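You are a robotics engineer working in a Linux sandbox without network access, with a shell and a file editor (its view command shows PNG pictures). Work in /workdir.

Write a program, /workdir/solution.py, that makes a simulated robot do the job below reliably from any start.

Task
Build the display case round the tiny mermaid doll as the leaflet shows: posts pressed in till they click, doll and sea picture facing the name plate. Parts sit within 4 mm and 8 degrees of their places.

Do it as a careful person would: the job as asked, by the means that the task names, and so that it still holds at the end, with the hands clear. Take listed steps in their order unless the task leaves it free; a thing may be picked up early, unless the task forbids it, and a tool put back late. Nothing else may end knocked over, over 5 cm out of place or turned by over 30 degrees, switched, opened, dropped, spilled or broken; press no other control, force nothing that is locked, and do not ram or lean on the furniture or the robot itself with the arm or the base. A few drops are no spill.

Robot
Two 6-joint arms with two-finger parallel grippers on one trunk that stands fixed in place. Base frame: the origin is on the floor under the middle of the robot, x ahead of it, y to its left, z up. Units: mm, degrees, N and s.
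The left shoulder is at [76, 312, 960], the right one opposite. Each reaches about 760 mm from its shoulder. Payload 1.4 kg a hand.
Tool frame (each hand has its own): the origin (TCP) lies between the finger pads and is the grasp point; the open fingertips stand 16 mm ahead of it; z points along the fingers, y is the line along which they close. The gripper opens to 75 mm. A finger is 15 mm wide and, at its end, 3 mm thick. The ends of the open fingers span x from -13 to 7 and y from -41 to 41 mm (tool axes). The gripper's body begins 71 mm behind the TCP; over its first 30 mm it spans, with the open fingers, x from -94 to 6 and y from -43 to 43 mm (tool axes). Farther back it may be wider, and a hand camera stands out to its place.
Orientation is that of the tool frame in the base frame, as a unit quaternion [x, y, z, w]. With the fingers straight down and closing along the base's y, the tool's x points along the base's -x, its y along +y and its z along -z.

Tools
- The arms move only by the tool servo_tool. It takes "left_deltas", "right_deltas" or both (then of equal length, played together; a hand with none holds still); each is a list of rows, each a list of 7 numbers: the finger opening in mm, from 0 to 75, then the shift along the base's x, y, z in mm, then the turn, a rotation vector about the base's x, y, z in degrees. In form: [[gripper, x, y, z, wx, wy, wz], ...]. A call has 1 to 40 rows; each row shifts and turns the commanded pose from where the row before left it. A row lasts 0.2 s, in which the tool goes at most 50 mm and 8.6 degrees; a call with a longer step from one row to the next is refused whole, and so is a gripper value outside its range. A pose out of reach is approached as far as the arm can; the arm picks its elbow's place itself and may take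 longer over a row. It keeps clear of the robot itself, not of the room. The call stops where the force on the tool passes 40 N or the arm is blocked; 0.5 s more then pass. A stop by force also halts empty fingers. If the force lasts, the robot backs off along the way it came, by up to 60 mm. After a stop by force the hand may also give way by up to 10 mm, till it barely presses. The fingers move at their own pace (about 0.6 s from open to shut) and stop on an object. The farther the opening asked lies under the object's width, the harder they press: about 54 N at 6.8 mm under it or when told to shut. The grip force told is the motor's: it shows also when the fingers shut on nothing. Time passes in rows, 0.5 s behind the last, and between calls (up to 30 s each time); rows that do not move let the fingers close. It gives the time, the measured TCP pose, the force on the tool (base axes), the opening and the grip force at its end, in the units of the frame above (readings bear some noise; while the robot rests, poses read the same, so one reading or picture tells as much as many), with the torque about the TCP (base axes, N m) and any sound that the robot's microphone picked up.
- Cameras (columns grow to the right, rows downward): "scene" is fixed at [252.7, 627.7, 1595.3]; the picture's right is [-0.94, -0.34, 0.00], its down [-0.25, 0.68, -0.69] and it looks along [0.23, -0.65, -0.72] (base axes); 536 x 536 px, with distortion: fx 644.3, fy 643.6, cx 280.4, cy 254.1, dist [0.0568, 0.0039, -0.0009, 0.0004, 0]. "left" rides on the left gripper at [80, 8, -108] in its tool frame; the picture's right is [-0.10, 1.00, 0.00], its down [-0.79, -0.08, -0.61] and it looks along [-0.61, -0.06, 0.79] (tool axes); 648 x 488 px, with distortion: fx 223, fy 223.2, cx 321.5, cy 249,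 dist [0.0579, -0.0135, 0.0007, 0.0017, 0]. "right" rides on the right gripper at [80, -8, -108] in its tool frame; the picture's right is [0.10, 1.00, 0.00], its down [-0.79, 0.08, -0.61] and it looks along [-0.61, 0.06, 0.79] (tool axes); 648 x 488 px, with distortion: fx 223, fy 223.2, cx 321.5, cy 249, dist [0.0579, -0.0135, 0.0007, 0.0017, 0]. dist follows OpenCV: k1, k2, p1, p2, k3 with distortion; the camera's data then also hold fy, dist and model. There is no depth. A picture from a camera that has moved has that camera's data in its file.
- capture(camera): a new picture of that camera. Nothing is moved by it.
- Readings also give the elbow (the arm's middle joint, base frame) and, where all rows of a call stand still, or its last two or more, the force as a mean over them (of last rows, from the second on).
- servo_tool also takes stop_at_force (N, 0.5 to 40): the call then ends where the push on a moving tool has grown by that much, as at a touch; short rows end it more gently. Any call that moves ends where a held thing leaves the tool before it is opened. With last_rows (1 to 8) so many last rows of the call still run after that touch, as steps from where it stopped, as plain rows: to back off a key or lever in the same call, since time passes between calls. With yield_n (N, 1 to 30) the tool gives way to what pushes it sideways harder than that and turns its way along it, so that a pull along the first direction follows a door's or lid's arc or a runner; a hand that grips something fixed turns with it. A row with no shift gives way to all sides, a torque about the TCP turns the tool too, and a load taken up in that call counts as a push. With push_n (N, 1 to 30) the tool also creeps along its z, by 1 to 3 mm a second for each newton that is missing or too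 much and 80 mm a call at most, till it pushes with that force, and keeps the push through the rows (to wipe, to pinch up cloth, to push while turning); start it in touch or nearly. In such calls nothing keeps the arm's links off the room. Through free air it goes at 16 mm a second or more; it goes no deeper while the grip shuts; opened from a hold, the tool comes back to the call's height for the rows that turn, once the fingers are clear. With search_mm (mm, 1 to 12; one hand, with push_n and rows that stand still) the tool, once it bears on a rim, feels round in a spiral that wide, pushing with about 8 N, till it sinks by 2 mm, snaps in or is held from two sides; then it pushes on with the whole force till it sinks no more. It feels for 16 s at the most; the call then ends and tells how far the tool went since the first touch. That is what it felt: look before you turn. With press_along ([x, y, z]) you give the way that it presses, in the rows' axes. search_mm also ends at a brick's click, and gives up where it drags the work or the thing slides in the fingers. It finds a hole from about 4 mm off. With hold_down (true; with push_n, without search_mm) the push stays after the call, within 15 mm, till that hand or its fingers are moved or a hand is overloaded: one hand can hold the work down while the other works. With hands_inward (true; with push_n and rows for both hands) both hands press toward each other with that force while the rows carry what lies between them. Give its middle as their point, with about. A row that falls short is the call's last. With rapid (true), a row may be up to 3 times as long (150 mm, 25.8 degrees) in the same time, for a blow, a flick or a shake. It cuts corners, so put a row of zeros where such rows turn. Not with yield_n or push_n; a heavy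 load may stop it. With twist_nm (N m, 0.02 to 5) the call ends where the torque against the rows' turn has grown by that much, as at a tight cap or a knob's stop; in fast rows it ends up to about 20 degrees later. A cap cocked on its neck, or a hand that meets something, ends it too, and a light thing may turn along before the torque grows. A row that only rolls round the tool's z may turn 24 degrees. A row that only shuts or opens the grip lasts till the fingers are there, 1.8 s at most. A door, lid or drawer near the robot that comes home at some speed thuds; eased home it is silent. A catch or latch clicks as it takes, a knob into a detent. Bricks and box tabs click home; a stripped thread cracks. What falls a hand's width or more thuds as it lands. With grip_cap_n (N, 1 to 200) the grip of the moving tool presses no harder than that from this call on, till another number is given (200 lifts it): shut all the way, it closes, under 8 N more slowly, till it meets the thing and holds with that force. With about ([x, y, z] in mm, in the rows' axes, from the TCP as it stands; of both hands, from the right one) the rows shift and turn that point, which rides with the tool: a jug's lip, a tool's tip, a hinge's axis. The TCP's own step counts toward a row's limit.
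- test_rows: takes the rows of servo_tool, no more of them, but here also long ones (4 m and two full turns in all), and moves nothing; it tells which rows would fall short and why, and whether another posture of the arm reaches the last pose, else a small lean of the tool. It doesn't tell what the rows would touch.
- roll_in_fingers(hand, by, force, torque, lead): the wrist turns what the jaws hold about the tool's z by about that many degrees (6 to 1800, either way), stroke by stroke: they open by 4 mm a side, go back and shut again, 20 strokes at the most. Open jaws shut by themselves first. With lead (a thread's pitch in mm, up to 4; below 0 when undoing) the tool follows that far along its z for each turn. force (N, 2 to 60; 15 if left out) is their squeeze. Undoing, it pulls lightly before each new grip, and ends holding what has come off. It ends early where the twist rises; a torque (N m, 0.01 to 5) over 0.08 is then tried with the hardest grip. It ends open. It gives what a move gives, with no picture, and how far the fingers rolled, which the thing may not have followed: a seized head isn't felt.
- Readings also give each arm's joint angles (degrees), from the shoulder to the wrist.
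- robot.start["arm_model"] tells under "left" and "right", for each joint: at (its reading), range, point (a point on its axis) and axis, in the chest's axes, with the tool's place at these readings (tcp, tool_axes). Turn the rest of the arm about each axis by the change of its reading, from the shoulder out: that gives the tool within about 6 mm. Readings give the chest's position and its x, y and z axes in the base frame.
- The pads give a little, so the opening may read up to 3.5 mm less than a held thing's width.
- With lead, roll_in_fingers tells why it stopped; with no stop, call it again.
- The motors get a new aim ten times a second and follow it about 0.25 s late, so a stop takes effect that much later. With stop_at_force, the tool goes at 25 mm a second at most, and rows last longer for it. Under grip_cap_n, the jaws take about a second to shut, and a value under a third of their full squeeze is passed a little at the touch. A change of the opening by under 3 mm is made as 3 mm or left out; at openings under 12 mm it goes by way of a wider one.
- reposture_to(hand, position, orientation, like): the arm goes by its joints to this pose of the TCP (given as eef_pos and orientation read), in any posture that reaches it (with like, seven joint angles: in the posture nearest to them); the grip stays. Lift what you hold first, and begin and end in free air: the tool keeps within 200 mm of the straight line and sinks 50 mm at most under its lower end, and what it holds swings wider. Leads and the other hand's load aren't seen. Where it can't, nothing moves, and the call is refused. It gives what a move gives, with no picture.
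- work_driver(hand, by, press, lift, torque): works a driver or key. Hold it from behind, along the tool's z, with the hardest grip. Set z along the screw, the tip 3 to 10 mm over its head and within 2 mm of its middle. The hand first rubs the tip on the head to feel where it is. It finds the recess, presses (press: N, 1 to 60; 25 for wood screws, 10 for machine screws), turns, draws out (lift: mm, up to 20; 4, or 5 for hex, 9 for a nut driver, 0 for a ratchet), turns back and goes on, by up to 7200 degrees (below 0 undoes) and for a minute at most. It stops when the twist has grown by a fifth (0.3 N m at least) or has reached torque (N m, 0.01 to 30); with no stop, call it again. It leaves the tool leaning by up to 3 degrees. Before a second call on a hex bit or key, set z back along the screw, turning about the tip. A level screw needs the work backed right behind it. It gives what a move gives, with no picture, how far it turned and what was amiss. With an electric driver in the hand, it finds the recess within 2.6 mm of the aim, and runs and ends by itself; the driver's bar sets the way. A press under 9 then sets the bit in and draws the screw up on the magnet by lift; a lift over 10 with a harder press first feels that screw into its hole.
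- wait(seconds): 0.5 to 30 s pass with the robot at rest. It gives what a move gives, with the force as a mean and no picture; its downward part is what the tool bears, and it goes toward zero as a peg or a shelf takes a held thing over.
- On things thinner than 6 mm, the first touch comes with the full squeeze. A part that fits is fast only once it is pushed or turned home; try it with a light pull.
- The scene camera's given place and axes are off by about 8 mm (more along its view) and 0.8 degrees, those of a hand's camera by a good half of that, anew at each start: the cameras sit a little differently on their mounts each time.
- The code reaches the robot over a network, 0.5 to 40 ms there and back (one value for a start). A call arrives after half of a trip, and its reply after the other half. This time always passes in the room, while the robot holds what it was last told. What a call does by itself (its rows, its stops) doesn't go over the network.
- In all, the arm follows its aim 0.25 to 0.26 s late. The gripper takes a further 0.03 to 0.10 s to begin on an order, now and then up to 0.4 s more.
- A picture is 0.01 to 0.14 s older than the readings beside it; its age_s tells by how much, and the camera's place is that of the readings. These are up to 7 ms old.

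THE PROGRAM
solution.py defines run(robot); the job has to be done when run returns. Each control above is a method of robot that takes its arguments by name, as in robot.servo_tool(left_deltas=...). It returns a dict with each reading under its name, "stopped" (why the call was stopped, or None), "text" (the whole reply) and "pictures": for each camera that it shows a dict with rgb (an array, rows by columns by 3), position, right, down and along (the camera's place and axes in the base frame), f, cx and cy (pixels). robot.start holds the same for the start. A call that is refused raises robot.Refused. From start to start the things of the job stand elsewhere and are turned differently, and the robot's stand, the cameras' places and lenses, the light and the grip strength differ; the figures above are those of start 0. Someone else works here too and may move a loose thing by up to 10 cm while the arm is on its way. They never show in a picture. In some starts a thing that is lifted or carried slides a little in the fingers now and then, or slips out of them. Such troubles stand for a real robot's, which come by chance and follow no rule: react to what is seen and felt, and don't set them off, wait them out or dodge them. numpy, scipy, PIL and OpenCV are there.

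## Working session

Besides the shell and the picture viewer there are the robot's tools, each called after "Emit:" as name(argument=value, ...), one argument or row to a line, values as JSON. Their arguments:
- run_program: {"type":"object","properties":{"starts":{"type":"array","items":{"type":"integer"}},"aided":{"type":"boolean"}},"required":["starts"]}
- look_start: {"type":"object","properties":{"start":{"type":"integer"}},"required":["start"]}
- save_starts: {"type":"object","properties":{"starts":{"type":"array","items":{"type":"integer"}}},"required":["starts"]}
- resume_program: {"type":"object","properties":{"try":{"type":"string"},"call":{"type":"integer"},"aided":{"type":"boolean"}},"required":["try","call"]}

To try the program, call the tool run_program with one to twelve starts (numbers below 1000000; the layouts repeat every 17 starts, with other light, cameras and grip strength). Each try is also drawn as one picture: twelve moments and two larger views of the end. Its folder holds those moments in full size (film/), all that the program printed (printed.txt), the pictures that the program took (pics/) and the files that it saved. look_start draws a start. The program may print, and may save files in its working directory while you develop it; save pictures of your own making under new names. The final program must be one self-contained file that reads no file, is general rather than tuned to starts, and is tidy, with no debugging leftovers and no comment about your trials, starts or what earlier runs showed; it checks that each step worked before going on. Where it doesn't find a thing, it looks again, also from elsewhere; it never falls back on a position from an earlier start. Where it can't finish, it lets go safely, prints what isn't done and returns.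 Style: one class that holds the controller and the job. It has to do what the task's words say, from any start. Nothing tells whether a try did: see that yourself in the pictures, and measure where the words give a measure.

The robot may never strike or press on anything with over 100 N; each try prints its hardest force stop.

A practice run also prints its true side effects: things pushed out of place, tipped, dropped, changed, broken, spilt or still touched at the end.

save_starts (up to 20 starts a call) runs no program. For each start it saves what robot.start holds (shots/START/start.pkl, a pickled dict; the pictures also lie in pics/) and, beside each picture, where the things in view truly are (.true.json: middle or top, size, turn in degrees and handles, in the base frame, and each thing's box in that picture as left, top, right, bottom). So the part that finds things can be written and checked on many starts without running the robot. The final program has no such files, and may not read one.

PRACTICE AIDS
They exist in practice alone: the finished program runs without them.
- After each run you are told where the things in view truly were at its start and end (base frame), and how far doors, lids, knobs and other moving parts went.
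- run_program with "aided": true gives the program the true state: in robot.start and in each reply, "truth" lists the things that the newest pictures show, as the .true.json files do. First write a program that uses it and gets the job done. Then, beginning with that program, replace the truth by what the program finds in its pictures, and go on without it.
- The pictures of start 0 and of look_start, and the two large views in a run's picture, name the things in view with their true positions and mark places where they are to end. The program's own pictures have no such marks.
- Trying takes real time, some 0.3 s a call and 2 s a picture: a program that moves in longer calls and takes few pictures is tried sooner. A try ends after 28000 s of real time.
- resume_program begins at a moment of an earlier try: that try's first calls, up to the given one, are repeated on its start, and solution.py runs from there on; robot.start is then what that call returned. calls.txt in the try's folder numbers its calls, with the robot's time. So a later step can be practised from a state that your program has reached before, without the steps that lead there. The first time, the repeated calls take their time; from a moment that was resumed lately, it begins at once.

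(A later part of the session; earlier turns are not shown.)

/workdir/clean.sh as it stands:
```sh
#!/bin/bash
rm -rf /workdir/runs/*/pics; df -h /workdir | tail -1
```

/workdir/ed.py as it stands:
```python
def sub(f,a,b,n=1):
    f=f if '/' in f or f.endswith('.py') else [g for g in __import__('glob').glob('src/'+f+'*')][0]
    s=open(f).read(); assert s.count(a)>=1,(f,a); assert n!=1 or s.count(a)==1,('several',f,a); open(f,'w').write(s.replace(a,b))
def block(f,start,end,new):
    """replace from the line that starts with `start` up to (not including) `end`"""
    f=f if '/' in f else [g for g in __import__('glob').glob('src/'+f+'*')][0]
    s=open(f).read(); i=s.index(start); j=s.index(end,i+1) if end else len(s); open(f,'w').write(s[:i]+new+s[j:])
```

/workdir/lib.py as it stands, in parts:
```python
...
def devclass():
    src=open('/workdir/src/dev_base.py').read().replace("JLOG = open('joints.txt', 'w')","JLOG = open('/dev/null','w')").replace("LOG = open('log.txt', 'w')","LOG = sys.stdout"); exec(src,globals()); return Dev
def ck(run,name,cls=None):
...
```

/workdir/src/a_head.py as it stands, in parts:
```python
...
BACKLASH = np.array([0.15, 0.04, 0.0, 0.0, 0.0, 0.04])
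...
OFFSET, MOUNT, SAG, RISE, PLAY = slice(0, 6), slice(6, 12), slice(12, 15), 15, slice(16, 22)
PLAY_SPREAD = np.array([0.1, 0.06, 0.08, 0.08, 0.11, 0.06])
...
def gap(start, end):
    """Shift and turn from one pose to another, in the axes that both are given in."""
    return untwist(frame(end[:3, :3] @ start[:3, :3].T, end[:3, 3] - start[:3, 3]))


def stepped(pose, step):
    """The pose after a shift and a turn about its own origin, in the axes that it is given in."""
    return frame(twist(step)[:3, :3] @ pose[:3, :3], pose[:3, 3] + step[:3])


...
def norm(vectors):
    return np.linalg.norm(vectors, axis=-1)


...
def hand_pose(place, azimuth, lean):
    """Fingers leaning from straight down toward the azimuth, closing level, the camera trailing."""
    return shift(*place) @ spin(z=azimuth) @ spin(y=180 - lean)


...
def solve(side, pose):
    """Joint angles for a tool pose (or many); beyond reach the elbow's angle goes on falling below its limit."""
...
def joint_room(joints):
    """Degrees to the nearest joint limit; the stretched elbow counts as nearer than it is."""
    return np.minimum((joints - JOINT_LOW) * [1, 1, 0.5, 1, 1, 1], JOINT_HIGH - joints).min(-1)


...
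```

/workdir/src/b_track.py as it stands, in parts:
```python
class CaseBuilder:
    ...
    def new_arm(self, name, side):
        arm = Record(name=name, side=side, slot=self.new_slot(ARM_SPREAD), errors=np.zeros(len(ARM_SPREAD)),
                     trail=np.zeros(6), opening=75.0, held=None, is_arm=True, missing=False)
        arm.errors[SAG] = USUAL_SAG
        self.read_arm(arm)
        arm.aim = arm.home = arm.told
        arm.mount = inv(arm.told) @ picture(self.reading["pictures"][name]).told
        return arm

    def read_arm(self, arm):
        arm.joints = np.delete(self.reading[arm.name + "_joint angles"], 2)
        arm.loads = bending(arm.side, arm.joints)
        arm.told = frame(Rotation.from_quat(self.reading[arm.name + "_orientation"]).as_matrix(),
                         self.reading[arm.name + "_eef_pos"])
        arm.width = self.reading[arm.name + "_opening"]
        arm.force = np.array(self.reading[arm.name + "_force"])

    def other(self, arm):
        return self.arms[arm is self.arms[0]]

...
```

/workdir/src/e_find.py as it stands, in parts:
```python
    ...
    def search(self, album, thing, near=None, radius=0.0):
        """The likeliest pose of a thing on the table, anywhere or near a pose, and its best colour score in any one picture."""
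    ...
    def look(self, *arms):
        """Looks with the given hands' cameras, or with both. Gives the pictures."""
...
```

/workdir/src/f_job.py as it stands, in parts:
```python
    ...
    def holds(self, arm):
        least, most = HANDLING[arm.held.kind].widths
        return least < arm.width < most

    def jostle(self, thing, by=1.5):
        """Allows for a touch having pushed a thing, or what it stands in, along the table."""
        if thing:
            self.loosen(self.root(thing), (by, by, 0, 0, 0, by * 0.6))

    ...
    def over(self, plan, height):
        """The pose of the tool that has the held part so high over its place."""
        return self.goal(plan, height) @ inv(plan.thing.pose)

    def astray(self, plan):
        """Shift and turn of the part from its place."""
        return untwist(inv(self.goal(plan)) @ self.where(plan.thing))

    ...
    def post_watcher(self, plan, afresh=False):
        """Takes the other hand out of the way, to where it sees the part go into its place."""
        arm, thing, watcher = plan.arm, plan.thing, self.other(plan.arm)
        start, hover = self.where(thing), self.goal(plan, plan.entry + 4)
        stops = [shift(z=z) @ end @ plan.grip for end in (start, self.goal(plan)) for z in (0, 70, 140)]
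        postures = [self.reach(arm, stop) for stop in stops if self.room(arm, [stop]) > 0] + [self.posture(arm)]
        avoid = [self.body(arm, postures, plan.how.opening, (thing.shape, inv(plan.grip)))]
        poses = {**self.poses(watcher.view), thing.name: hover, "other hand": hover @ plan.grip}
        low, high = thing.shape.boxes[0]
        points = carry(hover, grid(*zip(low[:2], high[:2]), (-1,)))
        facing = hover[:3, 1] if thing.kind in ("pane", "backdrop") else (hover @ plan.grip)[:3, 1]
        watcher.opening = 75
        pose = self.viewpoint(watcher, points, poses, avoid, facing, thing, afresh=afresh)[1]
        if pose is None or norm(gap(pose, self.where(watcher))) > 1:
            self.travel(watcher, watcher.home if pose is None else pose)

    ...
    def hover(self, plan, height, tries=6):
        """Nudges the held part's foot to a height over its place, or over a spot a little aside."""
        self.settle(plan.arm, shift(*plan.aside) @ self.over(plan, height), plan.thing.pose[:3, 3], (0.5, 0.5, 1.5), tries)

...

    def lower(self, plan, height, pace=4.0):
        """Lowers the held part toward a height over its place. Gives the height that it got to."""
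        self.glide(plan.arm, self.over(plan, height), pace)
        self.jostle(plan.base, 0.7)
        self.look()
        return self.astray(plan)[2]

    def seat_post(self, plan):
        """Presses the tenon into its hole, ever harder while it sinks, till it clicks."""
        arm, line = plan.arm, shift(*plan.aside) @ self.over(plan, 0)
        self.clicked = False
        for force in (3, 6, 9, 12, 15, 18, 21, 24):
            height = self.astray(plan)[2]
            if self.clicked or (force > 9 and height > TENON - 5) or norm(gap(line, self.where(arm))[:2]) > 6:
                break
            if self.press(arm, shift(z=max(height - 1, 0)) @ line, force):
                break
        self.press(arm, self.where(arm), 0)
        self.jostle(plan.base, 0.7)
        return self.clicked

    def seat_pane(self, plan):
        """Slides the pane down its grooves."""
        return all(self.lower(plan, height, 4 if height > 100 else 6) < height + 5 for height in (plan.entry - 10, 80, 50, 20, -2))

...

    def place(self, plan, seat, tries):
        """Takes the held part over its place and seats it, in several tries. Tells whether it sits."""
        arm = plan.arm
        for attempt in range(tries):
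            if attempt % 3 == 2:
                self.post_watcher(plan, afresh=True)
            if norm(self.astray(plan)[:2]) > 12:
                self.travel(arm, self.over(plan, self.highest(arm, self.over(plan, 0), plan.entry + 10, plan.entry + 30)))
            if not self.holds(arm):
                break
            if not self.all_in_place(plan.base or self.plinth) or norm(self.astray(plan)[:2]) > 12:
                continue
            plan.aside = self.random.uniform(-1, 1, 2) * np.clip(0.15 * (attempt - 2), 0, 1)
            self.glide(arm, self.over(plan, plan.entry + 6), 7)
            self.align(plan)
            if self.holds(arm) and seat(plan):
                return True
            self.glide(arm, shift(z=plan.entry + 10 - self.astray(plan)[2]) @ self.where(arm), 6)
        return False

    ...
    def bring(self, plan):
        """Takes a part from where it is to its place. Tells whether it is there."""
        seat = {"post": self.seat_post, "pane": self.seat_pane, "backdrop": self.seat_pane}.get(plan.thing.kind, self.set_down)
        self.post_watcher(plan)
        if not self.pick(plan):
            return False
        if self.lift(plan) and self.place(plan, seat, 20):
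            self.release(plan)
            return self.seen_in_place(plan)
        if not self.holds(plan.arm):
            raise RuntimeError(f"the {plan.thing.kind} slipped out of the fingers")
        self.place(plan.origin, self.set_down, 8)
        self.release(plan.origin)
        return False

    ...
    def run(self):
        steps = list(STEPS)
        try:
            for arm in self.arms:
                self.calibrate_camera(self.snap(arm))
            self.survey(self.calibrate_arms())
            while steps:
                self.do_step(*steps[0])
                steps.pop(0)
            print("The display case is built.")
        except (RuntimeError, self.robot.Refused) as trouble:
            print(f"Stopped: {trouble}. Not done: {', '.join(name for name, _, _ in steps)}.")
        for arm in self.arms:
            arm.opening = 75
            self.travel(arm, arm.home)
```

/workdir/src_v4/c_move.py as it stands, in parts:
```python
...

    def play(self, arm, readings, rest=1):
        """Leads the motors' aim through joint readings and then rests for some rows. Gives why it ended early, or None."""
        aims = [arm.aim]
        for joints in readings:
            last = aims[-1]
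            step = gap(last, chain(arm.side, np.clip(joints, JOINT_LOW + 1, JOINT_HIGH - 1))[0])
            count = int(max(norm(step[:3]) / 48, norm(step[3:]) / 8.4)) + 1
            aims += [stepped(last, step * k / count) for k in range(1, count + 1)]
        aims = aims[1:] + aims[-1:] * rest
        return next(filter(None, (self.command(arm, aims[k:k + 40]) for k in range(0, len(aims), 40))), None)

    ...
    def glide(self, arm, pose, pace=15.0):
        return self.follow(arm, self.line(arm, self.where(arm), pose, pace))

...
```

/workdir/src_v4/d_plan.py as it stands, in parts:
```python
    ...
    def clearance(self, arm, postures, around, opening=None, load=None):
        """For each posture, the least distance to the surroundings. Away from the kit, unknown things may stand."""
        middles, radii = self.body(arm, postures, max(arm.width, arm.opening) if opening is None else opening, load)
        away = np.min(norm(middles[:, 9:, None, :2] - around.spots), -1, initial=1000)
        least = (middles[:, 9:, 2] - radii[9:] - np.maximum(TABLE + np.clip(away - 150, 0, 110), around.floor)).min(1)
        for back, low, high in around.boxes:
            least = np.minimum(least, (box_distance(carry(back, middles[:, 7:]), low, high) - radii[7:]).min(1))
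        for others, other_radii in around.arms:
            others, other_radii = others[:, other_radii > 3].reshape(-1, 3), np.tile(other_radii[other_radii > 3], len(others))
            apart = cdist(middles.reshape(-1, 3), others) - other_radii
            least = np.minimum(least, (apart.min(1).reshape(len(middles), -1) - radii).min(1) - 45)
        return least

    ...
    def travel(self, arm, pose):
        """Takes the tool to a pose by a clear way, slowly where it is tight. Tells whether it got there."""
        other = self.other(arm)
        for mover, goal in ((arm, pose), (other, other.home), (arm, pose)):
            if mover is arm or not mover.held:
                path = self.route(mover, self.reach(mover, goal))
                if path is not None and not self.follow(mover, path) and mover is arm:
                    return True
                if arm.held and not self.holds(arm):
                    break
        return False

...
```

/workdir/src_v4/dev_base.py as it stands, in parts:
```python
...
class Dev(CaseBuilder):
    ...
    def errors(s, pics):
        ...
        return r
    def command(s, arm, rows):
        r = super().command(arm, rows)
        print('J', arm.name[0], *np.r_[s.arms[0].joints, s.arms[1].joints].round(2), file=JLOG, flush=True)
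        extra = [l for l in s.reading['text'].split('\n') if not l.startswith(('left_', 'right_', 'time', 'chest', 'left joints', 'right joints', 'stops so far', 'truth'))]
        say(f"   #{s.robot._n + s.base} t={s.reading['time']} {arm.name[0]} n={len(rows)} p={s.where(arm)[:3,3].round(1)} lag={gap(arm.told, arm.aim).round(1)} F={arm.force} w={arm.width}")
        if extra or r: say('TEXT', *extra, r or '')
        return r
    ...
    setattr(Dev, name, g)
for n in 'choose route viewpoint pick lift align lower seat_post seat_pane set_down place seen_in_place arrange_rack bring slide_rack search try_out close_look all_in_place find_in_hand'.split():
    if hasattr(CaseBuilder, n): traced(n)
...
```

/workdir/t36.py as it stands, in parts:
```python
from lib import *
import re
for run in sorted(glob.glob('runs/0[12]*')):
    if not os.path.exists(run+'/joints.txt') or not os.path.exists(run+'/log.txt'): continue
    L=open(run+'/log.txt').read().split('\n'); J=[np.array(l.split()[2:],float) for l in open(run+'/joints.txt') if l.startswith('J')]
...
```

```bash
cd /workdir && cat > e.py <<'EOF'
from ed import *
block('c_move','    def command','    def play','''    def take_reading(self, arm, reading):
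        """Takes in the reply to a move of an arm. What was known of the play in the joints that moved is lost."""
        self.reading = reading
        self.clicked |= bool(re.search("heard.*(snap|click)", reading["text"]))
        for each in self.arms:
            before = each.joints
            self.read_arm(each)
            each.trail = np.clip(each.trail + before - each.joints, -BACKLASH, BACKLASH)
            kept = np.exp(-np.abs(each.joints - before) / 0.3 - 0.1 * (each is arm))
            slot = each.slot[PLAY]
            each.errors[PLAY] *= kept
            self.cov[slot] *= kept[:, None]
            self.cov[:, slot] *= kept
            self.cov[slot, slot] += (1 - kept ** 2) * PLAY_SPREAD ** 2

    def command(self, arm, aims):
        """Moves one arm's commanded pose through the aims, a row for each. Gives why it ended early, or None."""
        poses = [arm.aim] + aims
        rows = [[float(arm.opening), *map(float, gap(a, b))] for a, b in zip(poses, aims)]
        self.take_reading(arm, self.robot.servo_tool(**{arm.name + "_deltas": rows}))
        stopped = self.reading["stopped"]
        short = re.search(r"\\(row (\\d+):.*short by ([\\d.]+) mm and ([\\d.]+) degrees", self.reading["text"])
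        arm.aim = arm.told if stopped else aims[-1]
        if short and not stopped:
            back = gap(poses[int(short[1])], poses[int(short[1]) - 1])
            share = (float(short[2]) + float(short[3])) / (norm(back[:3]) + norm(back[3:]) + 1e-6)
            arm.aim = stepped(poses[int(short[1])], back * min(share, 1))
        arm.adrift |= bool(stopped or short)
        return stopped or short and short[0]

    def anchor(self, arm):
        """A call that ends early leaves the commanded pose known only roughly; in free air, this sets it anew."""
        if arm.adrift:
            with suppress(self.robot.Refused):
                self.take_reading(arm, self.robot.reposture_to(
                    hand=arm.name, position=arm.aim[:3, 3].tolist(), like=list(self.reading[arm.name + "_joint angles"]),
                    orientation=Rotation.from_matrix(arm.aim[:3, :3]).as_quat().tolist()))
                arm.adrift = bool(self.reading["stopped"])

''')
sub('a_head','import re\n','import re\nfrom contextlib import suppress\n')
sub('b_track','is_arm=True, missing=False)','is_arm=True, missing=False, adrift=False)')
sub('b_track','        arm.aim = arm.home = arm.told\n','        arm.aim, arm.aside = arm.told, hand_pose((260, -520 * side, 1030), -45 * side, 20)\n')
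sub('d_plan','.min(1) - 45)','.min(1) - 60)')
sub('d_plan','(other, other.home)','(other, other.aside)')
sub('d_plan','''and mover is arm:
                    return True''','''and mover is arm:
                    self.anchor(arm)
                    return True''')
sub('f_job','watcher.home if','watcher.aside if')
sub('f_job','self.travel(arm, arm.home)','self.travel(arm, arm.aside)')
sub('f_job','plan.aside','plan.offset',n=0)
block('f_job','    def lower','    def seat_post','')
block('f_job','    def seat_pane','    def place','''    def sink(self, plan):
        """Lowers the held part step by step, by sight, till it is down or stays behind the aim. Tells whether it is down."""
        height, lag, step = plan.entry, 0.0, 14
        while height > 1 and lag < 12 and self.holds(plan.arm):
            aim = max(height - step, -2) - lag
            self.glide(plan.arm, self.over(plan, aim), 4 if height > plan.entry - 10 else 6)
            self.jostle(plan.base, 0.7)
            self.look()
            height, step = self.astray(plan)[2], 28
            lag = max(height - aim, 0)
        return height < plan.how.slack[1] and self.holds(plan.arm)

''')
sub('f_job','''        seat = {"post": self.seat_post, "pane": self.seat_pane, "backdrop": self.seat_pane}.get(plan.thing.kind, self.set_down)
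''','''        seat = self.seat_post if plan.thing.kind == "post" else self.sink
''')
sub('f_job','self.place(plan.origin, self.set_down, 8)','self.place(plan.origin, self.sink, 8)')
sub('f_job','''            plan.offset = self.random''','''            self.anchor(arm)
            plan.offset = self.random''')
sub('dev_base','lower seat_post seat_pane set_down','seat_post sink')
EOF
python3 e.py; grep -n "seat_pane\|set_down" sm.py; sed -i 's/seat_pane/sink/g' sm.py; cat sm.py; python3 -c "
from lib import *
for s in (-1,1): j=solve(s,hand_pose((260, -520 * s, 1030), -45 * s, 20)); print(j, joint_room(j))"; ./mk2.sh src/dev_base.py
```

```text
9:        elif l.startswith(('seat_','set_down')): line+='S' if ok else 's'
# sm.py RUN : one line per step
import sys,glob,re
for d in sorted(glob.glob(f'runs/{sys.argv[1]}*')):
    print('##',d); line=''; n=0
    for l in open(d+'/log.txt'):
        ok='-> True' in l
        if l.startswith('====='): print(line); line=l[6:].strip()+': '
        elif l.startswith('pick('): line+='P' if ok else 'p'
        elif l.startswith(('seat_','set_down')): line+='S' if ok else 's'
        elif l.startswith('slide_rack'): line+='R' if ok else 'r'
        elif l.startswith('seen_in'): line+='V' if ok else 'v'
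        elif l.startswith('lift') and not ok: line+='l'
        elif l.startswith('all_in_place') and not ok: line+='m'
        elif l.startswith('search'): line+='?'
        elif l.startswith('close_look'): line+='c'
        elif l.startswith('route') and '-> None' in l: line+='x'
        elif l.startswith('choose') and '-> None' in l: line+='-'
        elif l.startswith('  track'): line+='o'*(' OFF ' in l)+'L'*('LOOSE' in l)
        elif l.startswith('TEXT') and 'snap' not in l: line+=' ['+l[5:70].strip()+'] '
        elif l.startswith(('TRUE','END','VERD','CRASH')): line+='\n   '+l.strip()[:200]+'\n   '
    print(line)
[-47.88  -2.45  95.44  67.03  89.02  -2.7 ] 20.973861911423356
[-47.88  -2.45  95.44  67.03  89.02  -2.7 ] 20.973861911423356
```

```bash
cd /workdir && sed -i "s/('seat_','set_down')/('seat_','sink')/; s/^        elif l.startswith('TEXT') and 'snap' not in l/        elif l.startswith('TEXT') and 'snap' not in l and 'click' not in l/" sm.py; df -h /workdir | tail -1
```

```text
/dev/vda        252G  7.0G   75G   9% /
```

Emit:
run_program(
  starts=[30,33,36,24,26,27],
  aided=true,
)

```text
start 30: the program ran to its end; ended at 775 s after 704 calls; force stops 0; side effects: none; picture: runs/025_start30/film.png
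truly, at the start (base frame, mm): case plinth middle [434.0, -60.0, 741.0], turned -99.0 degrees; sea backdrop middle [543.0, 97.0, 791.0], turned -97.0 degrees; clear pane middle [498.0, 102.0, 791.0], turned -97.0 degrees; clear pane middle [454.0, 108.0, 791.0], turned -97.0 degrees; clear pane middle [409.0, 114.0, 791.0], turned -97.0 degrees; tiny mermaid doll middle [355.0, -170.0, 778.0], turned -45.0 degrees; case lid middle [612.0, -183.0, 749.0], turned -99.0 degrees; grooved post middle [433.0, -171.0, 800.0], turned -102.0 degrees; grooved post middle [488.0, -183.0, 800.0], turned -102.0 degrees; grooved post middle [424.0, -214.0, 800.0], turned -102.0 degrees; grooved post middle [479.0, -226.0, 800.0], turned -102.0 degrees; post block middle [456.0, -199.0, 739.0], turned -102.0 degrees; photo printer middle [579.0, 416.0, 783.0], turned -9.0 degrees; closed laptop middle [550.0, 322.0, 738.0], turned -9.0 degrees; slotted block middle [476.0, 105.0, 740.0], turned -97.0 degrees
truly, at the end (base frame, mm): case plinth middle [434.0, -60.0, 741.0], turned -99.0 degrees; sea backdrop middle [483.0, -68.0, 808.0], turned -99.0 degrees; clear pane middle [441.0, -10.0, 808.0], turned -9.0 degrees; clear pane middle [385.0, -52.0, 808.0], turned -99.0 degrees; tiny mermaid doll middle [434.0, -60.0, 794.0], turned -99.0 degrees; case lid middle [435.0, -60.0, 880.0], turned -99.0 degrees; grooved post middle [491.0, -18.0, 804.0], turned 171.0 degrees; grooved post middle [392.0, -3.0, 804.0], turned -99.0 degrees; grooved post middle [377.0, -102.0, 804.0], turned -100.0 degrees; photo printer middle [579.0, 416.0, 783.0], turned -9.0 degrees; closed laptop middle [550.0, 322.0, 738.0], turned -9.0 degrees
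The display case is built.
VERDICT PASS

start 33: the program ran to its end; ended at 603 s after 539 calls; force stops 0; side effects: none; picture: runs/025_start33/film.png
truly, at the start (base frame, mm): case plinth middle [399.0, 264.0, 741.0], turned -54.0 degrees; sea backdrop middle [403.0, 484.0, 791.0], turned -44.0 degrees; clear pane middle [372.0, 451.0, 791.0], turned -44.0 degrees; clear pane middle [341.0, 419.0, 791.0], turned -44.0 degrees; clear pane middle [310.0, 386.0, 791.0], turned -44.0 degrees; tiny mermaid doll middle [432.0, 126.0, 778.0], turned -21.0 degrees; case lid middle [612.0, 303.0, 749.0], turned -54.0 degrees; grooved post middle [483.0, 187.0, 800.0], turned -54.0 degrees; grooved post middle [528.0, 220.0, 800.0], turned -54.0 degrees; grooved post middle [509.0, 151.0, 800.0], turned -54.0 degrees; grooved post middle [554.0, 184.0, 800.0], turned -54.0 degrees; slotted block middle [357.0, 435.0, 740.0], turned -44.0 degrees; closed laptop middle [211.0, 616.0, 738.0], turned 36.0 degrees; post block middle [518.0, 185.0, 739.0], turned -54.0 degrees; photo printer middle [165.0, 704.0, 783.0], turned 36.0 degrees
truly, at the end (base frame, mm): case plinth middle [399.0, 264.0, 741.0], turned -54.0 degrees; sea backdrop middle [440.0, 294.0, 808.0], turned -54.0 degrees; clear pane middle [429.0, 224.0, 808.0], turned 36.0 degrees; clear pane middle [370.0, 305.0, 808.0], turned 36.0 degrees; clear pane middle [359.0, 235.0, 808.0], turned -54.0 degrees; tiny mermaid doll middle [400.0, 265.0, 794.0], turned -54.0 degrees; case lid middle [400.0, 264.0, 880.0], turned -54.0 degrees; grooved post middle [469.0, 253.0, 804.0], turned 36.0 degrees; grooved post middle [388.0, 195.0, 804.0], turned -53.0 degrees; grooved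 post middle [410.0, 334.0, 804.0], turned 36.0 degrees; grooved post middle [329.0, 275.0, 804.0], turned -54.0 degrees; slotted block middle [356.0, 435.0, 740.0], turned -44.0 degrees; closed laptop middle [211.0, 616.0, 738.0], turned 36.0 degrees; photo printer middle [165.0, 704.0, 783.0], turned 36.0 degrees
The display case is built.
VERDICT PASS

start 36: the program ran to its end; ended at 548 s after 487 calls; force stops 0; side effects: none; picture: runs/025_start36/film.png
truly, at the start (base frame, mm): case plinth middle [399.0, 264.0, 741.0], turned -54.0 degrees; sea backdrop middle [417.0, 474.0, 791.0], turned -58.0 degrees; clear pane middle [379.0, 450.0, 791.0], turned -58.0 degrees; clear pane middle [341.0, 426.0, 791.0], turned -58.0 degrees; clear pane middle [303.0, 402.0, 791.0], turned -58.0 degrees; tiny mermaid doll middle [418.0, 121.0, 778.0], turned -97.0 degrees; case lid middle [612.0, 303.0, 749.0], turned -54.0 degrees; grooved post middle [495.0, 209.0, 800.0], turned -79.0 degrees; grooved post middle [550.0, 219.0, 800.0], turned -79.0 degrees; grooved post middle [503.0, 166.0, 800.0], turned -79.0 degrees; grooved post middle [558.0, 176.0, 800.0], turned -79.0 degrees; slotted block middle [360.0, 438.0, 740.0], turned -58.0 degrees; post block middle [526.0, 193.0, 739.0], turned -79.0 degrees; closed laptop middle [211.0, 616.0, 738.0], turned 36.0 degrees
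truly, at the end (base frame, mm): case plinth middle [399.0, 264.0, 741.0], turned -54.0 degrees; sea backdrop middle [440.0, 294.0, 808.0], turned -54.0 degrees; clear pane middle [370.0, 304.0, 808.0], turned 36.0 degrees; clear pane middle [429.0, 224.0, 808.0], turned 36.0 degrees; clear pane middle [358.0, 235.0, 808.0], turned -54.0 degrees; tiny mermaid doll middle [399.0, 264.0, 794.0], turned -55.0 degrees; case lid middle [400.0, 264.0, 880.0], turned -54.0 degrees; grooved post middle [469.0, 253.0, 804.0], turned -54.0 degrees; grooved post middle [388.0, 195.0, 804.0], turned -145.0 degrees; grooved post middle [410.0, 334.0, 804.0], turned 36.0 degrees; grooved post middle [329.0, 275.0, 804.0], turned -54.0 degrees; slotted block middle [360.0, 438.0, 740.0], turned -58.0 degrees; closed laptop middle [211.0, 616.0, 738.0], turned 36.0 degrees; photo printer middle [165.0, 704.0, 783.0], turned 36.0 degrees
The display case is built.
VERDICT PASS

start 24: the program ran to its end; ended at 710 s after 659 calls; force stops 0; side effects: none; picture: runs/025_start24/film.png
truly, at the start (base frame, mm): case plinth middle [398.0, 117.0, 741.0], turned -99.0 degrees; sea backdrop middle [560.0, 272.0, 791.0], turned -90.0 degrees; clear pane middle [515.0, 272.0, 791.0], turned -90.0 degrees; clear pane middle [470.0, 272.0, 791.0], turned -90.0 degrees; clear pane middle [425.0, 272.0, 791.0], turned -90.0 degrees; tiny mermaid doll middle [312.0, -9.0, 778.0], turned -148.0 degrees; case lid middle [576.0, -7.0, 749.0], turned -99.0 degrees; grooved post middle [403.0, 3.0, 800.0], turned -99.0 degrees; grooved post middle [458.0, -6.0, 800.0], turned -99.0 degrees; grooved post middle [396.0, -41.0, 800.0], turned -99.0 degrees; grooved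 post middle [451.0, -49.0, 800.0], turned -99.0 degrees; photo printer middle [544.0, 593.0, 783.0], turned -9.0 degrees; closed laptop middle [514.0, 499.0, 738.0], turned -9.0 degrees; slotted block middle [493.0, 272.0, 740.0], turned -90.0 degrees; pencil case middle [690.0, -758.0, 892.0], turned -124.0 degrees
truly, at the end (base frame, mm): case plinth middle [399.0, 117.0, 741.0], turned -99.0 degrees; clear pane middle [406.0, 166.0, 808.0], turned -9.0 degrees; clear pane middle [390.0, 67.0, 808.0], turned -9.0 degrees; clear pane middle [349.0, 125.0, 808.0], turned -99.0 degrees; tiny mermaid doll middle [398.0, 118.0, 794.0], turned -99.0 degrees; case lid middle [399.0, 116.0, 880.0], turned -99.0 degrees; grooved post middle [341.0, 75.0, 804.0], turned -99.0 degrees; grooved post middle [357.0, 174.0, 804.0], turned -8.0 degrees; photo printer middle [544.0, 593.0, 783.0], turned -9.0 degrees; closed laptop middle [514.0, 499.0, 738.0], turned -9.0 degrees; slotted block middle [493.0, 272.0, 740.0], turned -90.0 degrees
The display case is built.
VERDICT PASS

start 26: the program ran to its end; ended at 604 s after 567 calls; force stops 0; side effects: none; picture: runs/025_start26/film.png
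truly, at the start (base frame, mm): case plinth middle [399.0, 264.0, 741.0], turned -54.0 degrees; sea backdrop middle [371.0, 457.0, 791.0], turned -45.0 degrees; clear pane middle [339.0, 425.0, 791.0], turned -45.0 degrees; clear pane middle [308.0, 393.0, 791.0], turned -45.0 degrees; clear pane middle [276.0, 362.0, 791.0], turned -45.0 degrees; tiny mermaid doll middle [463.0, 90.0, 778.0], turned 54.0 degrees; case lid middle [612.0, 303.0, 749.0], turned -54.0 degrees; grooved post middle [489.0, 194.0, 800.0], turned -72.0 degrees; grooved post middle [542.0, 211.0, 800.0], turned -72.0 degrees; grooved post middle [502.0, 152.0, 800.0], turned -72.0 degrees; grooved post middle [555.0, 169.0, 800.0], turned -72.0 degrees; slotted block middle [324.0, 409.0, 740.0], turned -45.0 degrees; post block middle [522.0, 181.0, 739.0], turned -72.0 degrees; closed laptop middle [211.0, 616.0, 738.0], turned 36.0 degrees; photo printer middle [165.0, 704.0, 783.0], turned 36.0 degrees
truly, at the end (base frame, mm): case plinth middle [399.0, 264.0, 741.0], turned -54.0 degrees; sea backdrop middle [440.0, 294.0, 808.0], turned -54.0 degrees; clear pane middle [370.0, 304.0, 808.0], turned 36.0 degrees; clear pane middle [429.0, 224.0, 808.0], turned 36.0 degrees; clear pane middle [358.0, 235.0, 808.0], turned -54.0 degrees; tiny mermaid doll middle [398.0, 265.0, 794.0], turned -56.0 degrees; case lid middle [399.0, 264.0, 880.0], turned -54.0 degrees; grooved post middle [469.0, 253.0, 804.0], turned -54.0 degrees; grooved post middle [388.0, 194.0, 804.0], turned -144.0 degrees; grooved post middle [410.0, 334.0, 804.0], turned 36.0 degrees; grooved post middle [329.0, 275.0, 804.0], turned -54.0 degrees; slotted block middle [324.0, 409.0, 740.0], turned -45.0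 degrees; closed laptop middle [211.0, 616.0, 738.0], turned 36.0 degrees; photo printer middle [165.0, 704.0, 783.0], turned 36.0 degrees
The display case is built.
VERDICT PASS

start 27: the program ran to its end; ended at 790 s after 712 calls; force stops 0; side effects: none; picture: runs/025_start27/film.png
truly, at the start (base frame, mm): case plinth middle [434.0, 11.0, 741.0], turned -99.0 degrees; sea backdrop middle [568.0, 171.0, 791.0], turned -96.0 degrees; clear pane middle [524.0, 176.0, 791.0], turned -96.0 degrees; clear pane middle [479.0, 181.0, 791.0], turned -96.0 degrees; clear pane middle [434.0, 186.0, 791.0], turned -96.0 degrees; tiny mermaid doll middle [353.0, -136.0, 778.0], turned -57.0 degrees; case lid middle [618.0, -99.0, 749.0], turned -98.0 degrees; grooved post middle [438.0, -103.0, 800.0], turned -99.0 degrees; grooved post middle [493.0, -112.0, 800.0], turned -99.0 degrees; grooved post middle [431.0, -147.0, 800.0], turned -99.0 degrees; grooved post middle [487.0, -155.0, 800.0], turned -99.0 degrees; photo printer middle [579.0, 487.0, 783.0], turned -9.0 degrees; closed laptop middle [550.0, 393.0, 738.0], turned -9.0 degrees
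truly, at the end (base frame, mm): case plinth middle [434.0, 11.0, 741.0], turned -99.0 degrees; sea backdrop middle [484.0, 3.0, 808.0], turned -99.0 degrees; clear pane middle [442.0, 60.0, 808.0], turned -9.0 degrees; clear pane middle [384.0, 19.0, 808.0], turned -99.0 degrees; tiny mermaid doll middle [434.0, 11.0, 794.0], turned -99.0 degrees; case lid middle [434.0, 11.0, 880.0], turned -99.0 degrees; grooved post middle [491.0, 52.0, 804.0], turned -9.0 degrees; grooved post middle [392.0, 68.0, 804.0], turned -99.0 degrees; grooved post middle [377.0, -31.0, 804.0], turned -9.0 degrees; photo printer middle [579.0, 487.0, 783.0], turned -9.0 degrees; closed laptop middle [550.0, 393.0, 738.0], turned -9.0 degrees
The display case is built.
VERDICT FAIL right back post[-99.4  -0.1   0. ]y0t0
```

```bash
cd /workdir; ./clean.sh; python3 sm.py 025 | cut -c1-200
```

```text
/dev/vda        252G  7.9G   74G  10% /
## runs/025_start24
???????c?o?co?o?co?o?co?oo
left back post 92.9: oooooPoooooooooosoooooosoo?ooooLoosooL?ooooooLSooV
right back post 215.8: oooooLPooLoooooosooooooSooV
sea backdrop 282.0: oLooooPooooLooooooooooooooLooooSooV
doll 347.1: LPLSV
left front post 398.9: LPLSV
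right front post 453.5: PLLSV
left pane 504.4: PSV
right pane 560.0: PLSV
front pane 605.9: PSV
lid 660.1: PSV
   END 709.5 10
   
   VERDICT PASS
   
## runs/025_start26
???????c?o?co?o?co?o?coL?o
left back post 78.2: ooPLSV
right back post 140.9: PLSV
sea backdrop 176.6: LPSV
doll 223.0: PSV
left front post 268.0: LPLSV
right front post 318.9: PsSV
left pane 379.7: PSV
right pane 418.3: PSV
front pane 483.1: PSV
lid 537.5: PLLsSV
   END 603.8 10
   
   VERDICT PASS
   
## runs/025_start27
??? [left hand out of reach, approached as far as the arm can: row 13] ??????c??c??c?L?c?
left back post 97.1: PLsoLooooosoLSV
right back post 220.8: oLooooPoLoLoooooooosooooooSooV
sea backdrop 296.0: oLoLoLooPooooRoooLooPooLLsLLSLV
doll 404.8: LPLLSV
left front post 449.9: PLLLSV
right front post 506.2: LLPLLLSV
left pane 553.0: PLLSV
right pane 615.1: PSV
front pane 673.6: PoSoLLV
lid 733.5: PLSV
   END 790.1 10
   
   VERDICT FAIL right back post[-99.4  -0.1   0. ]y0t0
   
## runs/025_start30
??????????c??c??c??c?
left back post 91.2: PLSV
right back post 158.2: PoLLoLsoLoLsLSV
sea backdrop 265.5: -PLRLPLSV
doll 359.2: LPLLSV
left front post 396.5: LPLLSV
right front post 441.7: PLLLLLSV
left pane 497.9: LLPLLsSV
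right pane 581.0: LPLLLoLLoLooooLSV
front pane 643.2: LoLoPoLoLRPSV
lid 717.0: PLLLSV
   END 774.6 10
   
   VERDICT PASS
   
## runs/025_start33
??? [left hand out of reach, approached as far as the arm can: row 17] ????c??c??c??c??c?
left back post 102.8: PLSV
right back post 150.4: PSV
sea backdrop 202.9: LPLLooLSV
doll 252.6: LPLLSV
left front post 298.9: LPLSV
right front post 355.4: PSV
left pane 402.8: LLPSV
right pane 450.6: LPSV
front pane 507.4: PSV
lid 555.8: PSV
   END 603.0 10
   
   VERDICT PASS
   
## runs/025_start36
???????c??c??c??c?
left back post 78.0: LPLLLSV
right back post 142.6: PSV
sea backdrop 182.6: LPLSV
doll 231.5: PSV
left front post 269.4: PoLSLV
right front post 317.6: PSLV
left pane 350.0: PSV
right pane 393.8: PSV
front pane 444.5: PoLSV
lid 500.6: PLSV
   END 548.2 10
   
   VERDICT PASS
   
```

```bash
cd /workdir && grep -v '^   #\|^route\|^viewpoint\|^CHECK' runs/025_start24/log.txt | sed -n 1,125p | cut -c1-175 | awk '!/^  track/ || NR%2==0' | head -90
```

```text
search((pic3),plinth) -> ([398.4 121.2 730. ]y-8,0.79) cpu1 
search((pic4),plinth) -> ([407.2 111.2 730. ]y-12,0.87) cpu0 
search((pic5),plinth) -> ([397.9 119.9 730. ]y-98,0.78) cpu1 
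search((pic6),plinth) -> ([404.9  98.7 730. ]y-101,0.87) cpu1 
search((pic7),plinth) -> ([397.1 120.4 730. ]y-99,0.75) cpu1 
search((pic8),plinth) -> ([398.1 138.6 730. ]y-102,0.87) cpu0 
search((pic3,pic4,pic5,pic6,pic7,pic8,pic9),doll) -> ([303.6  -9.1 730. ]y-150,0.64) cpu10 
close_look(doll) -> right cpu0 
  track r10 plinth:70 
search((pic10),doll,[303.6  -9.1 730. ]y-150,35) -> ([298.   -8.6 730. ]y-106,0.74) cpu1 
  track r10 doll:72  OFF doll[-1.  0.  0.]y34t0
try_out(doll,[298.   -8.6 730. ]y-106,(pic10)) -> True cpu0 
search((pic3,pic4,pic5,pic6,pic7,pic8,pic9,pic10),lid) -> ([570.5  -5.2 730. ]y-8,0.86) cpu2 
close_look(lid) -> left cpu0 
  track l11 plinth:76 doll:73  OFF doll[-0. -0.  0.]y34t0
search(<list>,lid,[570.5  -5.2 730. ]y-8,35) -> ([569.6  -2.6 730. ]y-8,0.85) cpu2 
  track l11 lid:98  OFF doll[-1. -0.  0.]y34t0
try_out(lid,[569.6  -2.6 730. ]y-8,(pic11)) -> True cpu0 
search(<list>,rack) -> ([482.8 278.  730. ]y-88,0.78) cpu7 
close_look(rack) -> left cpu0 
  track l12 plinth:96 doll:56 lid:96  OFF doll[-1. -0.  0.]y34t0
search(<list>,rack,[482.8 278.  730. ]y-88,35) -> ([482.8 275.6 730. ]y-89,0.76) cpu7 
  track l12 rack:98 pane0:93 pane1:70 pane2:89 backdrop:81  OFF doll[-1. -0.  0.]y34t0
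try_out(rack,[482.8 275.6 730. ]y-89,(pic12)) -> True cpu0 
search(<list>,block) -> ([419.2 -22.  730. ]y-98,0.63) cpu7 
close_look(block) -> right cpu0 
  track r13 plinth:67 doll:61 lid:83 rack:77 pane0:32 pane1:30 pane2:22 backdrop:74  OFF doll[-1. -0.  0.]y34t0
search(<list>,block,[419.2 -22.  730. ]y-98,35) -> ([419.9 -21.6 730. ]y82,0.63) cpu7 
  track r13 block:92 post0:91 post1:90 post2:79 post3:62  OFF doll[-1. -0.  0.]y34t0
try_out(block,[419.9 -21.6 730. ]y82,(pic13)) -> True cpu0 
  track l14 plinth:99 lid:98 rack:94 block:96 post0:93 post2:93 post3:100 pane0:91 pane1:94 pane2:81 backdrop:79  OFF doll[-1. -0.  0.]y34t0
===== left back post 92.9
choose((post 0,post 1,post 2,post 3),plinth,[-50.  50.  11.]y0) -> [post 1 left az180 ln25 x0 z108 rooms [30. 44.] clear 17 worth -2.7] cpu0 
  track r16   OFF doll[-1. -0.  0.]y34t0
all_in_place(post 1) -> True cpu0 
  track l17 doll:63 lid:100 block:88 post0:96 post2:91 post3:95  OFF doll[-1. -1.  0.]y33t0
  track r19   OFF doll[-1. -1.  0.]y33t0
pick() -> True cpu1 astray [ 28.1 206.5  -4.5   0.2   0.  -89.7]
  track l20 doll:62 lid:97 block:78 post0:96 post1:95 post2:100  OFF doll[-1. -0.  0.]y33t0
lift() -> True cpu0 astray [ 25.2 206.  150.4  -0.4   1.2 -89.9]
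  track r23   OFF doll[-1. -0.  0.]y33t0
all_in_place(plinth) -> True cpu0 
  track l24 plinth:99 lid:99 rack:85 block:97 post0:98 post1:94 post2:96 post3:95 pane0:72 pane1:60 pane2:67 backdrop:81  OFF doll[-1. -0.  0.]y33t0
  track l26 plinth:100 lid:97 rack:89 block:97 post0:96 post1:98 post2:94 post3:95 pane0:69 pane1:58 pane2:66 backdrop:82  OFF doll[-1. -0.  0.]y33t0
  track l28 plinth:100 lid:97 rack:87 block:97 post0:97 post1:90 post2:94 post3:97 pane0:72 pane1:65 pane2:67 backdrop:82  OFF doll[-1. -0.  0.]y33t0
align() -> None cpu1 astray [ 1.2 -0.3  9.  -0.1 -0.3  0. ]
seat_post() -> False cpu0 astray [ 2.   0.5  9.1  0.  -0.5 -0.1]
  track l30 plinth:100 lid:95 rack:95 block:95 post0:96 post1:96 post2:95 post3:97 pane0:74 pane1:62 pane2:66 backdrop:84  OFF doll[-1. -0.  0.]y33t0
all_in_place(plinth) -> True cpu0 
  track r33   OFF doll[-1. -0.  0.]y33t0
  track r35   OFF doll[-1. -0.  0.]y33t0
align() -> None cpu0 astray [ 1.2 -0.9  9.  -0.2 -0.3 -0. ]
seat_post() -> False cpu0 astray [ 1.3 -0.6  9.1 -0.1 -0.3 -0. ]
  track r37 plinth:87 doll:36 lid:80 rack:97 post1:83 post2:90 post3:93 pane0:80 pane1:61 pane2:33 backdrop:60  OFF doll[-1. -0.  0.]y33t0
search((pic36,pic37),doll,[305.1  -7.6 730. ]y-114,125) -> ([294.6  -4.5 730. ]y-94,0.51) cpu1 
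  track l36   OFF doll[-11.   3.   0.]y53t0
try_out(doll,[294.6  -4.5 730. ]y-94,(pic36,pic37)) -> False cpu0 
all_in_place(plinth) -> True cpu1 
  track l38 plinth:99 lid:95 rack:90 block:96 post0:96 post1:99 post2:96 post3:96 pane0:65 pane1:63 pane2:68 backdrop:82  OFF doll[-1. -0.  0.]y33t0
  track l40 plinth:100 lid:99 rack:86 block:97 post0:97 post1:100 post2:95 post3:93 pane0:67 pane1:66 pane2:66 backdrop:88  OFF doll[-1. -0.  0.]y33t0
align() -> None cpu1 astray [ 1.4 -0.9 10.8 -0.1 -0.3 -0.1]
seat_post() -> False cpu0 astray [ 2.1 -0.7 10.8 -0.1 -0.4 -0.1]
  track l42 plinth:99 lid:98 rack:90 block:97 post0:97 post1:97 post2:91 post3:90 pane0:66 pane1:75 pane2:68 backdrop:80  OFF doll[ 0. -0.  0.]y33t0
search((pic42,pic43),doll,[305.   -7.6 730. ]y-114,125) -> ([294.   -4.3 730. ]y-95,0.52) cpu1 
  track r43 doll:34  OFF doll[-10.   3.   0.]y52t0
try_out(doll,[294.   -4.3 730. ]y-95,(pic42,pic43)) -> False cpu0 
all_in_place(plinth) -> True cpu1 
  track r45 plinth:84 doll:42 lid:81 rack:94 post1:83 post2:100 post3:99 pane0:78 pane1:66 pane2:40 backdrop:68  OFF doll[ 0. -0.  0.]y33t0
  track r47 plinth:84 doll:34 lid:87 rack:94 post1:85 post2:93 post3:98 pane0:80 pane1:73 pane2:33 backdrop:68 LOOSE:all  OFF doll[ 1. -0.  0.]y33t0
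align() -> None cpu1 astray [0.5 0.3 9.1 0.  0.  0.1]
TEXT heard: snap 
seat_post() -> True cpu0 astray [-1.6 -0.   0.5  0.1  0.4  0.2]
place(g,20) -> True cpu7 astray [-1.6 -0.   0.5  0.1  0.4  0.2]
  track r49 plinth:87 doll:24 lid:88 rack:96 post1:83 post2:100 post3:98 pane0:70 pane1:69 pane2:38 backdrop:70  OFF doll[ 0. -0.  0.]y33t0
seen_in_place() -> True cpu0 astray [-0.3  0.  -0.   0.1 -0.3 -0.3]
bring() -> True cpu9 astray [-0.3  0.  -0.   0.1 -0.3 -0.3]
===== right back post 215.8
choose((post 0,post 2,post 3),plinth,[50. 50. 11.]y0) -> [post 3 left az-90 ln25 x0 z108 rooms [37. 39.] clear 24 worth -2.6] cpu0 
  track r51 plinth:94 doll:72 lid:98 rack:97 block:93 post0:73 post1:96 post2:61 post3:92 pane0:12 pane1:0 pane2:39 backdrop:47  OFF doll[ 0. -1.  0.]y28t0
all_in_place(post 3) -> True cpu0 
  track l52 plinth:97 doll:16 lid:100 rack:98 block:93 post0:84 post1:88 post3:90 pane1:91 backdrop:67  OFF doll[ 0. -1.  0.]y28t0
  track r54 plinth:94 doll:68 lid:92 rack:98 block:92 post0:80 post1:99 post2:51 post3:97 pane0:29 pane2:47 backdrop:78 LOOSE:backdrop[ 0  0  0 -3  0  0]  OFF doll[ 0. -1.  0.
pick() -> True cpu1 astray [-60.8  27.5  -4.5   0.1  -0.2  -0.8]
  track l55 plinth:91 lid:100 rack:97 block:97 post0:81 post1:94 post2:96 post3:96 pane0:79 pane1:78 pane2:68 backdrop:61  OFF doll[ 0. -1.  0.]y28t0
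lift() -> True cpu1 astray [-59.7  26.3 150.7  -0.    0.1  -0.1]
  track r58 plinth:92 doll:69 lid:95 rack:95 block:90 post0:73 post1:77 post2:55 post3:74 pane0:26 pane1:26 pane2:53 backdrop:93  OFF doll[ 0. -1.  0.]y28t0
all_in_place(plinth) -> True cpu0 
  track l59 plinth:100 lid:100 rack:98 block:88 post0:97 post1:95 post2:92 post3:99 pane0:100 pane1:62 pane2:70 backdrop:76  OFF doll[ 0. -1.  0.]y28t0
  track l61 plinth:99 lid:100 rack:97 block:89 post0:97 post1:94 post2:96 post3:98 pane0:100 pane1:57 pane2:68 backdrop:80  OFF doll[ 0. -1.  0.]y28t0
align() -> None cpu1 astray [-1.3 -4.2 11.4 -0.3  0.1  0.1]
```

```bash
cd /workdir && cat t34.py; grep -n "^align" runs/025_start24/log.txt | head -6; awk '/^===== right back post/{f=1} f' runs/025_start24/log.txt | grep -v '^route\|^viewp' | cut -c1-130 | sed -n 22,62p
```

```text
from lib import *
import re
def data(run):
    J=[l.split() for l in open(run+'/joints.txt') if l[0]=='J']
    L=[l for l in open(run+'/log.txt') if l.startswith('   #')]
    out={'l':[],'r':[]}; prev=None; last={'l':np.zeros(6),'r':np.zeros(6)}
    for j,l in zip(J,L):
        q=np.array(j[2:],float).reshape(2,6); k=j[1]; i=int(k=='r'); side=2*i-1
        lag=np.array(re.search(r'lag=\[(.*?)\]',l)[1].split(),float); w=float(re.search(r'w=([\d.]+)',l)[1]); n=int(re.search(r' n=(\d+)',l)[1])
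        if prev is not None:
            aim=solve(side,stepped(chain(side,q[i])[0],lag))
            out[k].append(np.r_[q[i],q[i]-prev[i],aim-q[i],bending(side,q[i]).sum(1),w,n])
        prev=q
    return {k:np.array(v) for k,v in out.items()}
if __name__=='__main__':
  for run in sorted(glob.glob('runs/02[23]_start*')):
    if len(glob.glob(run+'/shot*'))<60: continue
    for k,D in data(run).items():
        s=f'{run[9:]} {k} '
        for j in range(6):
            for w in (1,-1):
                m=(w*D[:,6+j]>.5)&(w*D[:,6+j]<8)
                v=D[m,12+j]
                s+=f'{np.median(v):5.2f}({1.48*np.median(abs(v-np.median(v))):.2f})' if m.sum()>4 else '     -     '
            s+='|'
        print(s)
119:align() -> None cpu1 astray [ 1.2 -0.3  9.  -0.1 -0.3  0. ]
150:align() -> None cpu0 astray [ 1.2 -0.9  9.  -0.2 -0.3 -0. ]
181:align() -> None cpu1 astray [ 1.4 -0.9 10.8 -0.1 -0.3 -0.1]
214:align() -> None cpu1 astray [0.5 0.3 9.1 0.  0.  0.1]
277:align() -> None cpu1 astray [-1.3 -4.2 11.4 -0.3  0.1  0.1]
304:align() -> None cpu1 astray [-0.9 -0.9 10.1 -0.2  0.1 -0. ]
all_in_place(plinth) -> True cpu0 
   #173 t=236.7 l n=6 p=[435.1  62.9 870.4] lag=[ -1.    3.8 -12.2   0.6   0.5   0.2] F=[ 0.  -1.5  2.8] w=17.1
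   #174 t=237.6 l n=2 p=[433.3  64.3 866.1] lag=[ -0.4   2.9 -11.4   0.3   0.7   0.8] F=[ 0.3 -1.7  2.9] w=17.1
  track l59 plinth:100 lid:100 rack:98 block:88 post0:97 post1:95 post2:92 post3:99 pane0:100 pane1:62 pane2:70 backdrop:76  OFF d
  track r60 plinth:92 doll:66 lid:93 rack:95 block:92 post0:71 post1:78 post2:56 post3:72 pane0:21 pane1:16 pane2:96 backdrop:98  
   #177 t=239.0 l n=2 p=[432.2  64.6 861.4] lag=[-0.3  1.4 -9.5 -0.2  0.5  0.6] F=[0.  0.1 3.1] w=17.1
   #178 t=239.9 l n=2 p=[434.3  63.4 862.8] lag=[ 8.7 -4.7 13.3 -2.2 -1.9  0.6] F=[ 0.7 -0.3 -1.9] w=17.1
   #179 t=240.8 l n=2 p=[434.1  63.1 862.8] lag=[-1.6  2.2  5.5 -0.7  0.1  0.7] F=[ 3.4 -2.5 -1. ] w=17.1
   #180 t=241.8 l n=2 p=[433.8  63.4 862.8] lag=[-2.1  2.7  5.6 -0.7  0.2  0.6] F=[ 4.2 -3.9 -1.4] w=17.1
   #181 t=242.7 l n=2 p=[433.8  63.4 862.8] lag=[-2.5  3.3  5.6 -0.7  0.3  0.6] F=[ 6.8 -4.4 -0.3] w=17.1
   #182 t=243.6 l n=2 p=[433.7  63.5 863.4] lag=[-2.7  3.7  5.6 -0.6  0.3  0.7] F=[ 6.2 -5.4 -1.4] w=17.1
  track l61 plinth:99 lid:100 rack:97 block:89 post0:97 post1:94 post2:96 post3:98 pane0:100 pane1:57 pane2:68 backdrop:80  OFF do
  track r62 plinth:84 doll:67 lid:81 rack:93 block:83 post0:70 post1:76 post2:55 post3:69 pane0:18 pane1:20 pane2:73 backdrop:87  
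   #185 t=245.1 l n=2 p=[433.   65.7 862.1] lag=[-4.7  3.3 -9.2  0.5  1.5  0.7] F=[-2.2 -0.1  1.7] w=17.1
   #186 t=246.0 l n=2 p=[433.8  65.7 862.7] lag=[ 5.2 -5.5 -1.1 -0.5 -1.   0.5] F=[-5.9  3.7 -0.1] w=17.1
   #187 t=246.9 l n=2 p=[433.6  65.8 862.1] lag=[ 5.3 -6.6 -2.  -0.5 -1.1  0.3] F=[-6.   4.6 -0.5] w=17.1
   #188 t=247.9 l n=2 p=[434.9  64.  862.8] lag=[ 3.9 -7.  -3.  -0.4 -1.   0.1] F=[-5.2  5.6  0.7] w=17.1
   #189 t=248.8 l n=2 p=[436.3  63.  862.2] lag=[ -1.9  -3.3 -10.1   0.4   0.2   0.1] F=[-1.3  1.8  1.4] w=17.1
   #190 t=249.7 l n=2 p=[437.3  62.7 861.8] lag=[ -4.6  -2.3 -12.4   0.7   0.6  -0. ] F=[-0.2  1.3  3. ] w=17.1
   #191 t=250.6 l n=2 p=[436.7  62.3 860.3] lag=[-11.4   2.5 -14.8   1.7   2.   -0.2] F=[0.4 0.8 3.8] w=17.1
   #192 t=251.6 l n=2 p=[436.9  62.3 860.9] lag=[-10.8   1.6  -1.1   1.1   0.6  -0.9] F=[ 6.4 -3.4  0.3] w=17.1
align() -> None cpu1 astray [-1.3 -4.2 11.4 -0.3  0.1  0.1]
   #193 t=252.7 l n=3 p=[435.8  62.7 859.1] lag=[-11.7   5.8 -17.    1.8   2.9  -0.3] F=[ 2.2 -1.9  6.2] w=17.1
   #194 t=253.9 l n=3 p=[435.4  62.6 858.6] lag=[-19.7  10.3 -28.6   3.1   5.   -0.3] F=[ 3.4 -4.1 10.3] w=17.1
   #195 t=255.0 l n=3 p=[434.8  63.  857.6] lag=[-26.6  17.1 -38.7   4.3   7.2  -0.3] F=[ 4.1 -3.  11.9] w=17.1
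   #196 t=256.2 l n=3 p=[436.   62.9 860.4] lag=[-0.8 -0.7 -1.6 -0.   0.1 -0.1] F=[-0.2  0.1  0.1] w=17.1
seat_post() -> False cpu0 astray [-1.2 -3.8 10.9 -0.7  0.3  0.1]
   #197 t=257.5 l n=4 p=[434.5  64.8 868.9] lag=[ 4.7 -5.  16.5 -1.3 -1.7 -0.1] F=[-0.9 -0.5 -4.4] w=17.1
  track l63 plinth:97 lid:100 rack:98 block:86 post0:98 post1:94 post2:95 post3:98 pane0:100 pane1:52 pane2:70 backdrop:71  OFF do
  track r64 plinth:93 doll:70 lid:92 rack:99 block:84 post0:70 post1:78 post2:54 post3:79 pane0:28 pane1:13 pane2:98 backdrop:94  
all_in_place(plinth) -> True cpu0 
   #200 t=259.0 l n=3 p=[434.4  64.2 868.1] lag=[-0.  -3.2 -4.1  0.2  0.7 -0.5] F=[-3.2  1.6 -0.3] w=17.1
   #201 t=259.9 l n=2 p=[435.3  63.6 867.8] lag=[ 3.3 -5.9 -4.6 -0.3  0.1 -0.6] F=[-2.6  1.4  1.1] w=17.1
   #202 t=260.9 l n=2 p=[433.4  64.6 865.9] lag=[ -6.1  -0.1 -12.8   1.    1.9  -0.6] F=[-0.1 -0.3  2.6] w=17.1
  track l65 plinth:97 lid:100 rack:99 block:89 post0:98 post1:94 post2:94 post3:98 pane0:100 pane1:64 pane2:73 backdrop:72  OFF do
  track r66 plinth:92 doll:70 lid:93 rack:99 block:86 post0:74 post1:76 post2:54 post3:77 pane0:26 pane1:14 pane2:87 backdrop:78  
   #205 t=262.2 l n=2 p=[432.2  64.5 860.3] lag=[ 3.3 -6.3 -4.7 -0.4 -0.2 -0.6] F=[-4.6  3.9  0. ] w=17.1
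   #206 t=263.1 l n=2 p=[433.7  63.1 862.1] lag=[ 7.3 -6.  14.  -1.  -2.4 -0.5] F=[ 2.3 -0.9 -1.9] w=17.1
   #207 t=264.1 l n=2 p=[433.7  63.1 862.1] lag=[ 4.1 -2.8 13.  -0.4 -1.6 -0.5] F=[ 2.5 -0.9 -1.5] w=17.1
   #208 t=265.0 l n=2 p=[433.4  63.4 862. ] lag=[ 4.2 -2.2 13.5 -0.3 -1.6 -0.5] F=[ 1.7  0.  -3.4] w=17.1
   #209 t=265.9 l n=2 p=[433.4  63.4 862. ] lag=[ 4.3 -2.1 14.  -0.2 -1.7 -0.3] F=[ 1.9 -0.6 -3.4] w=17.1
```

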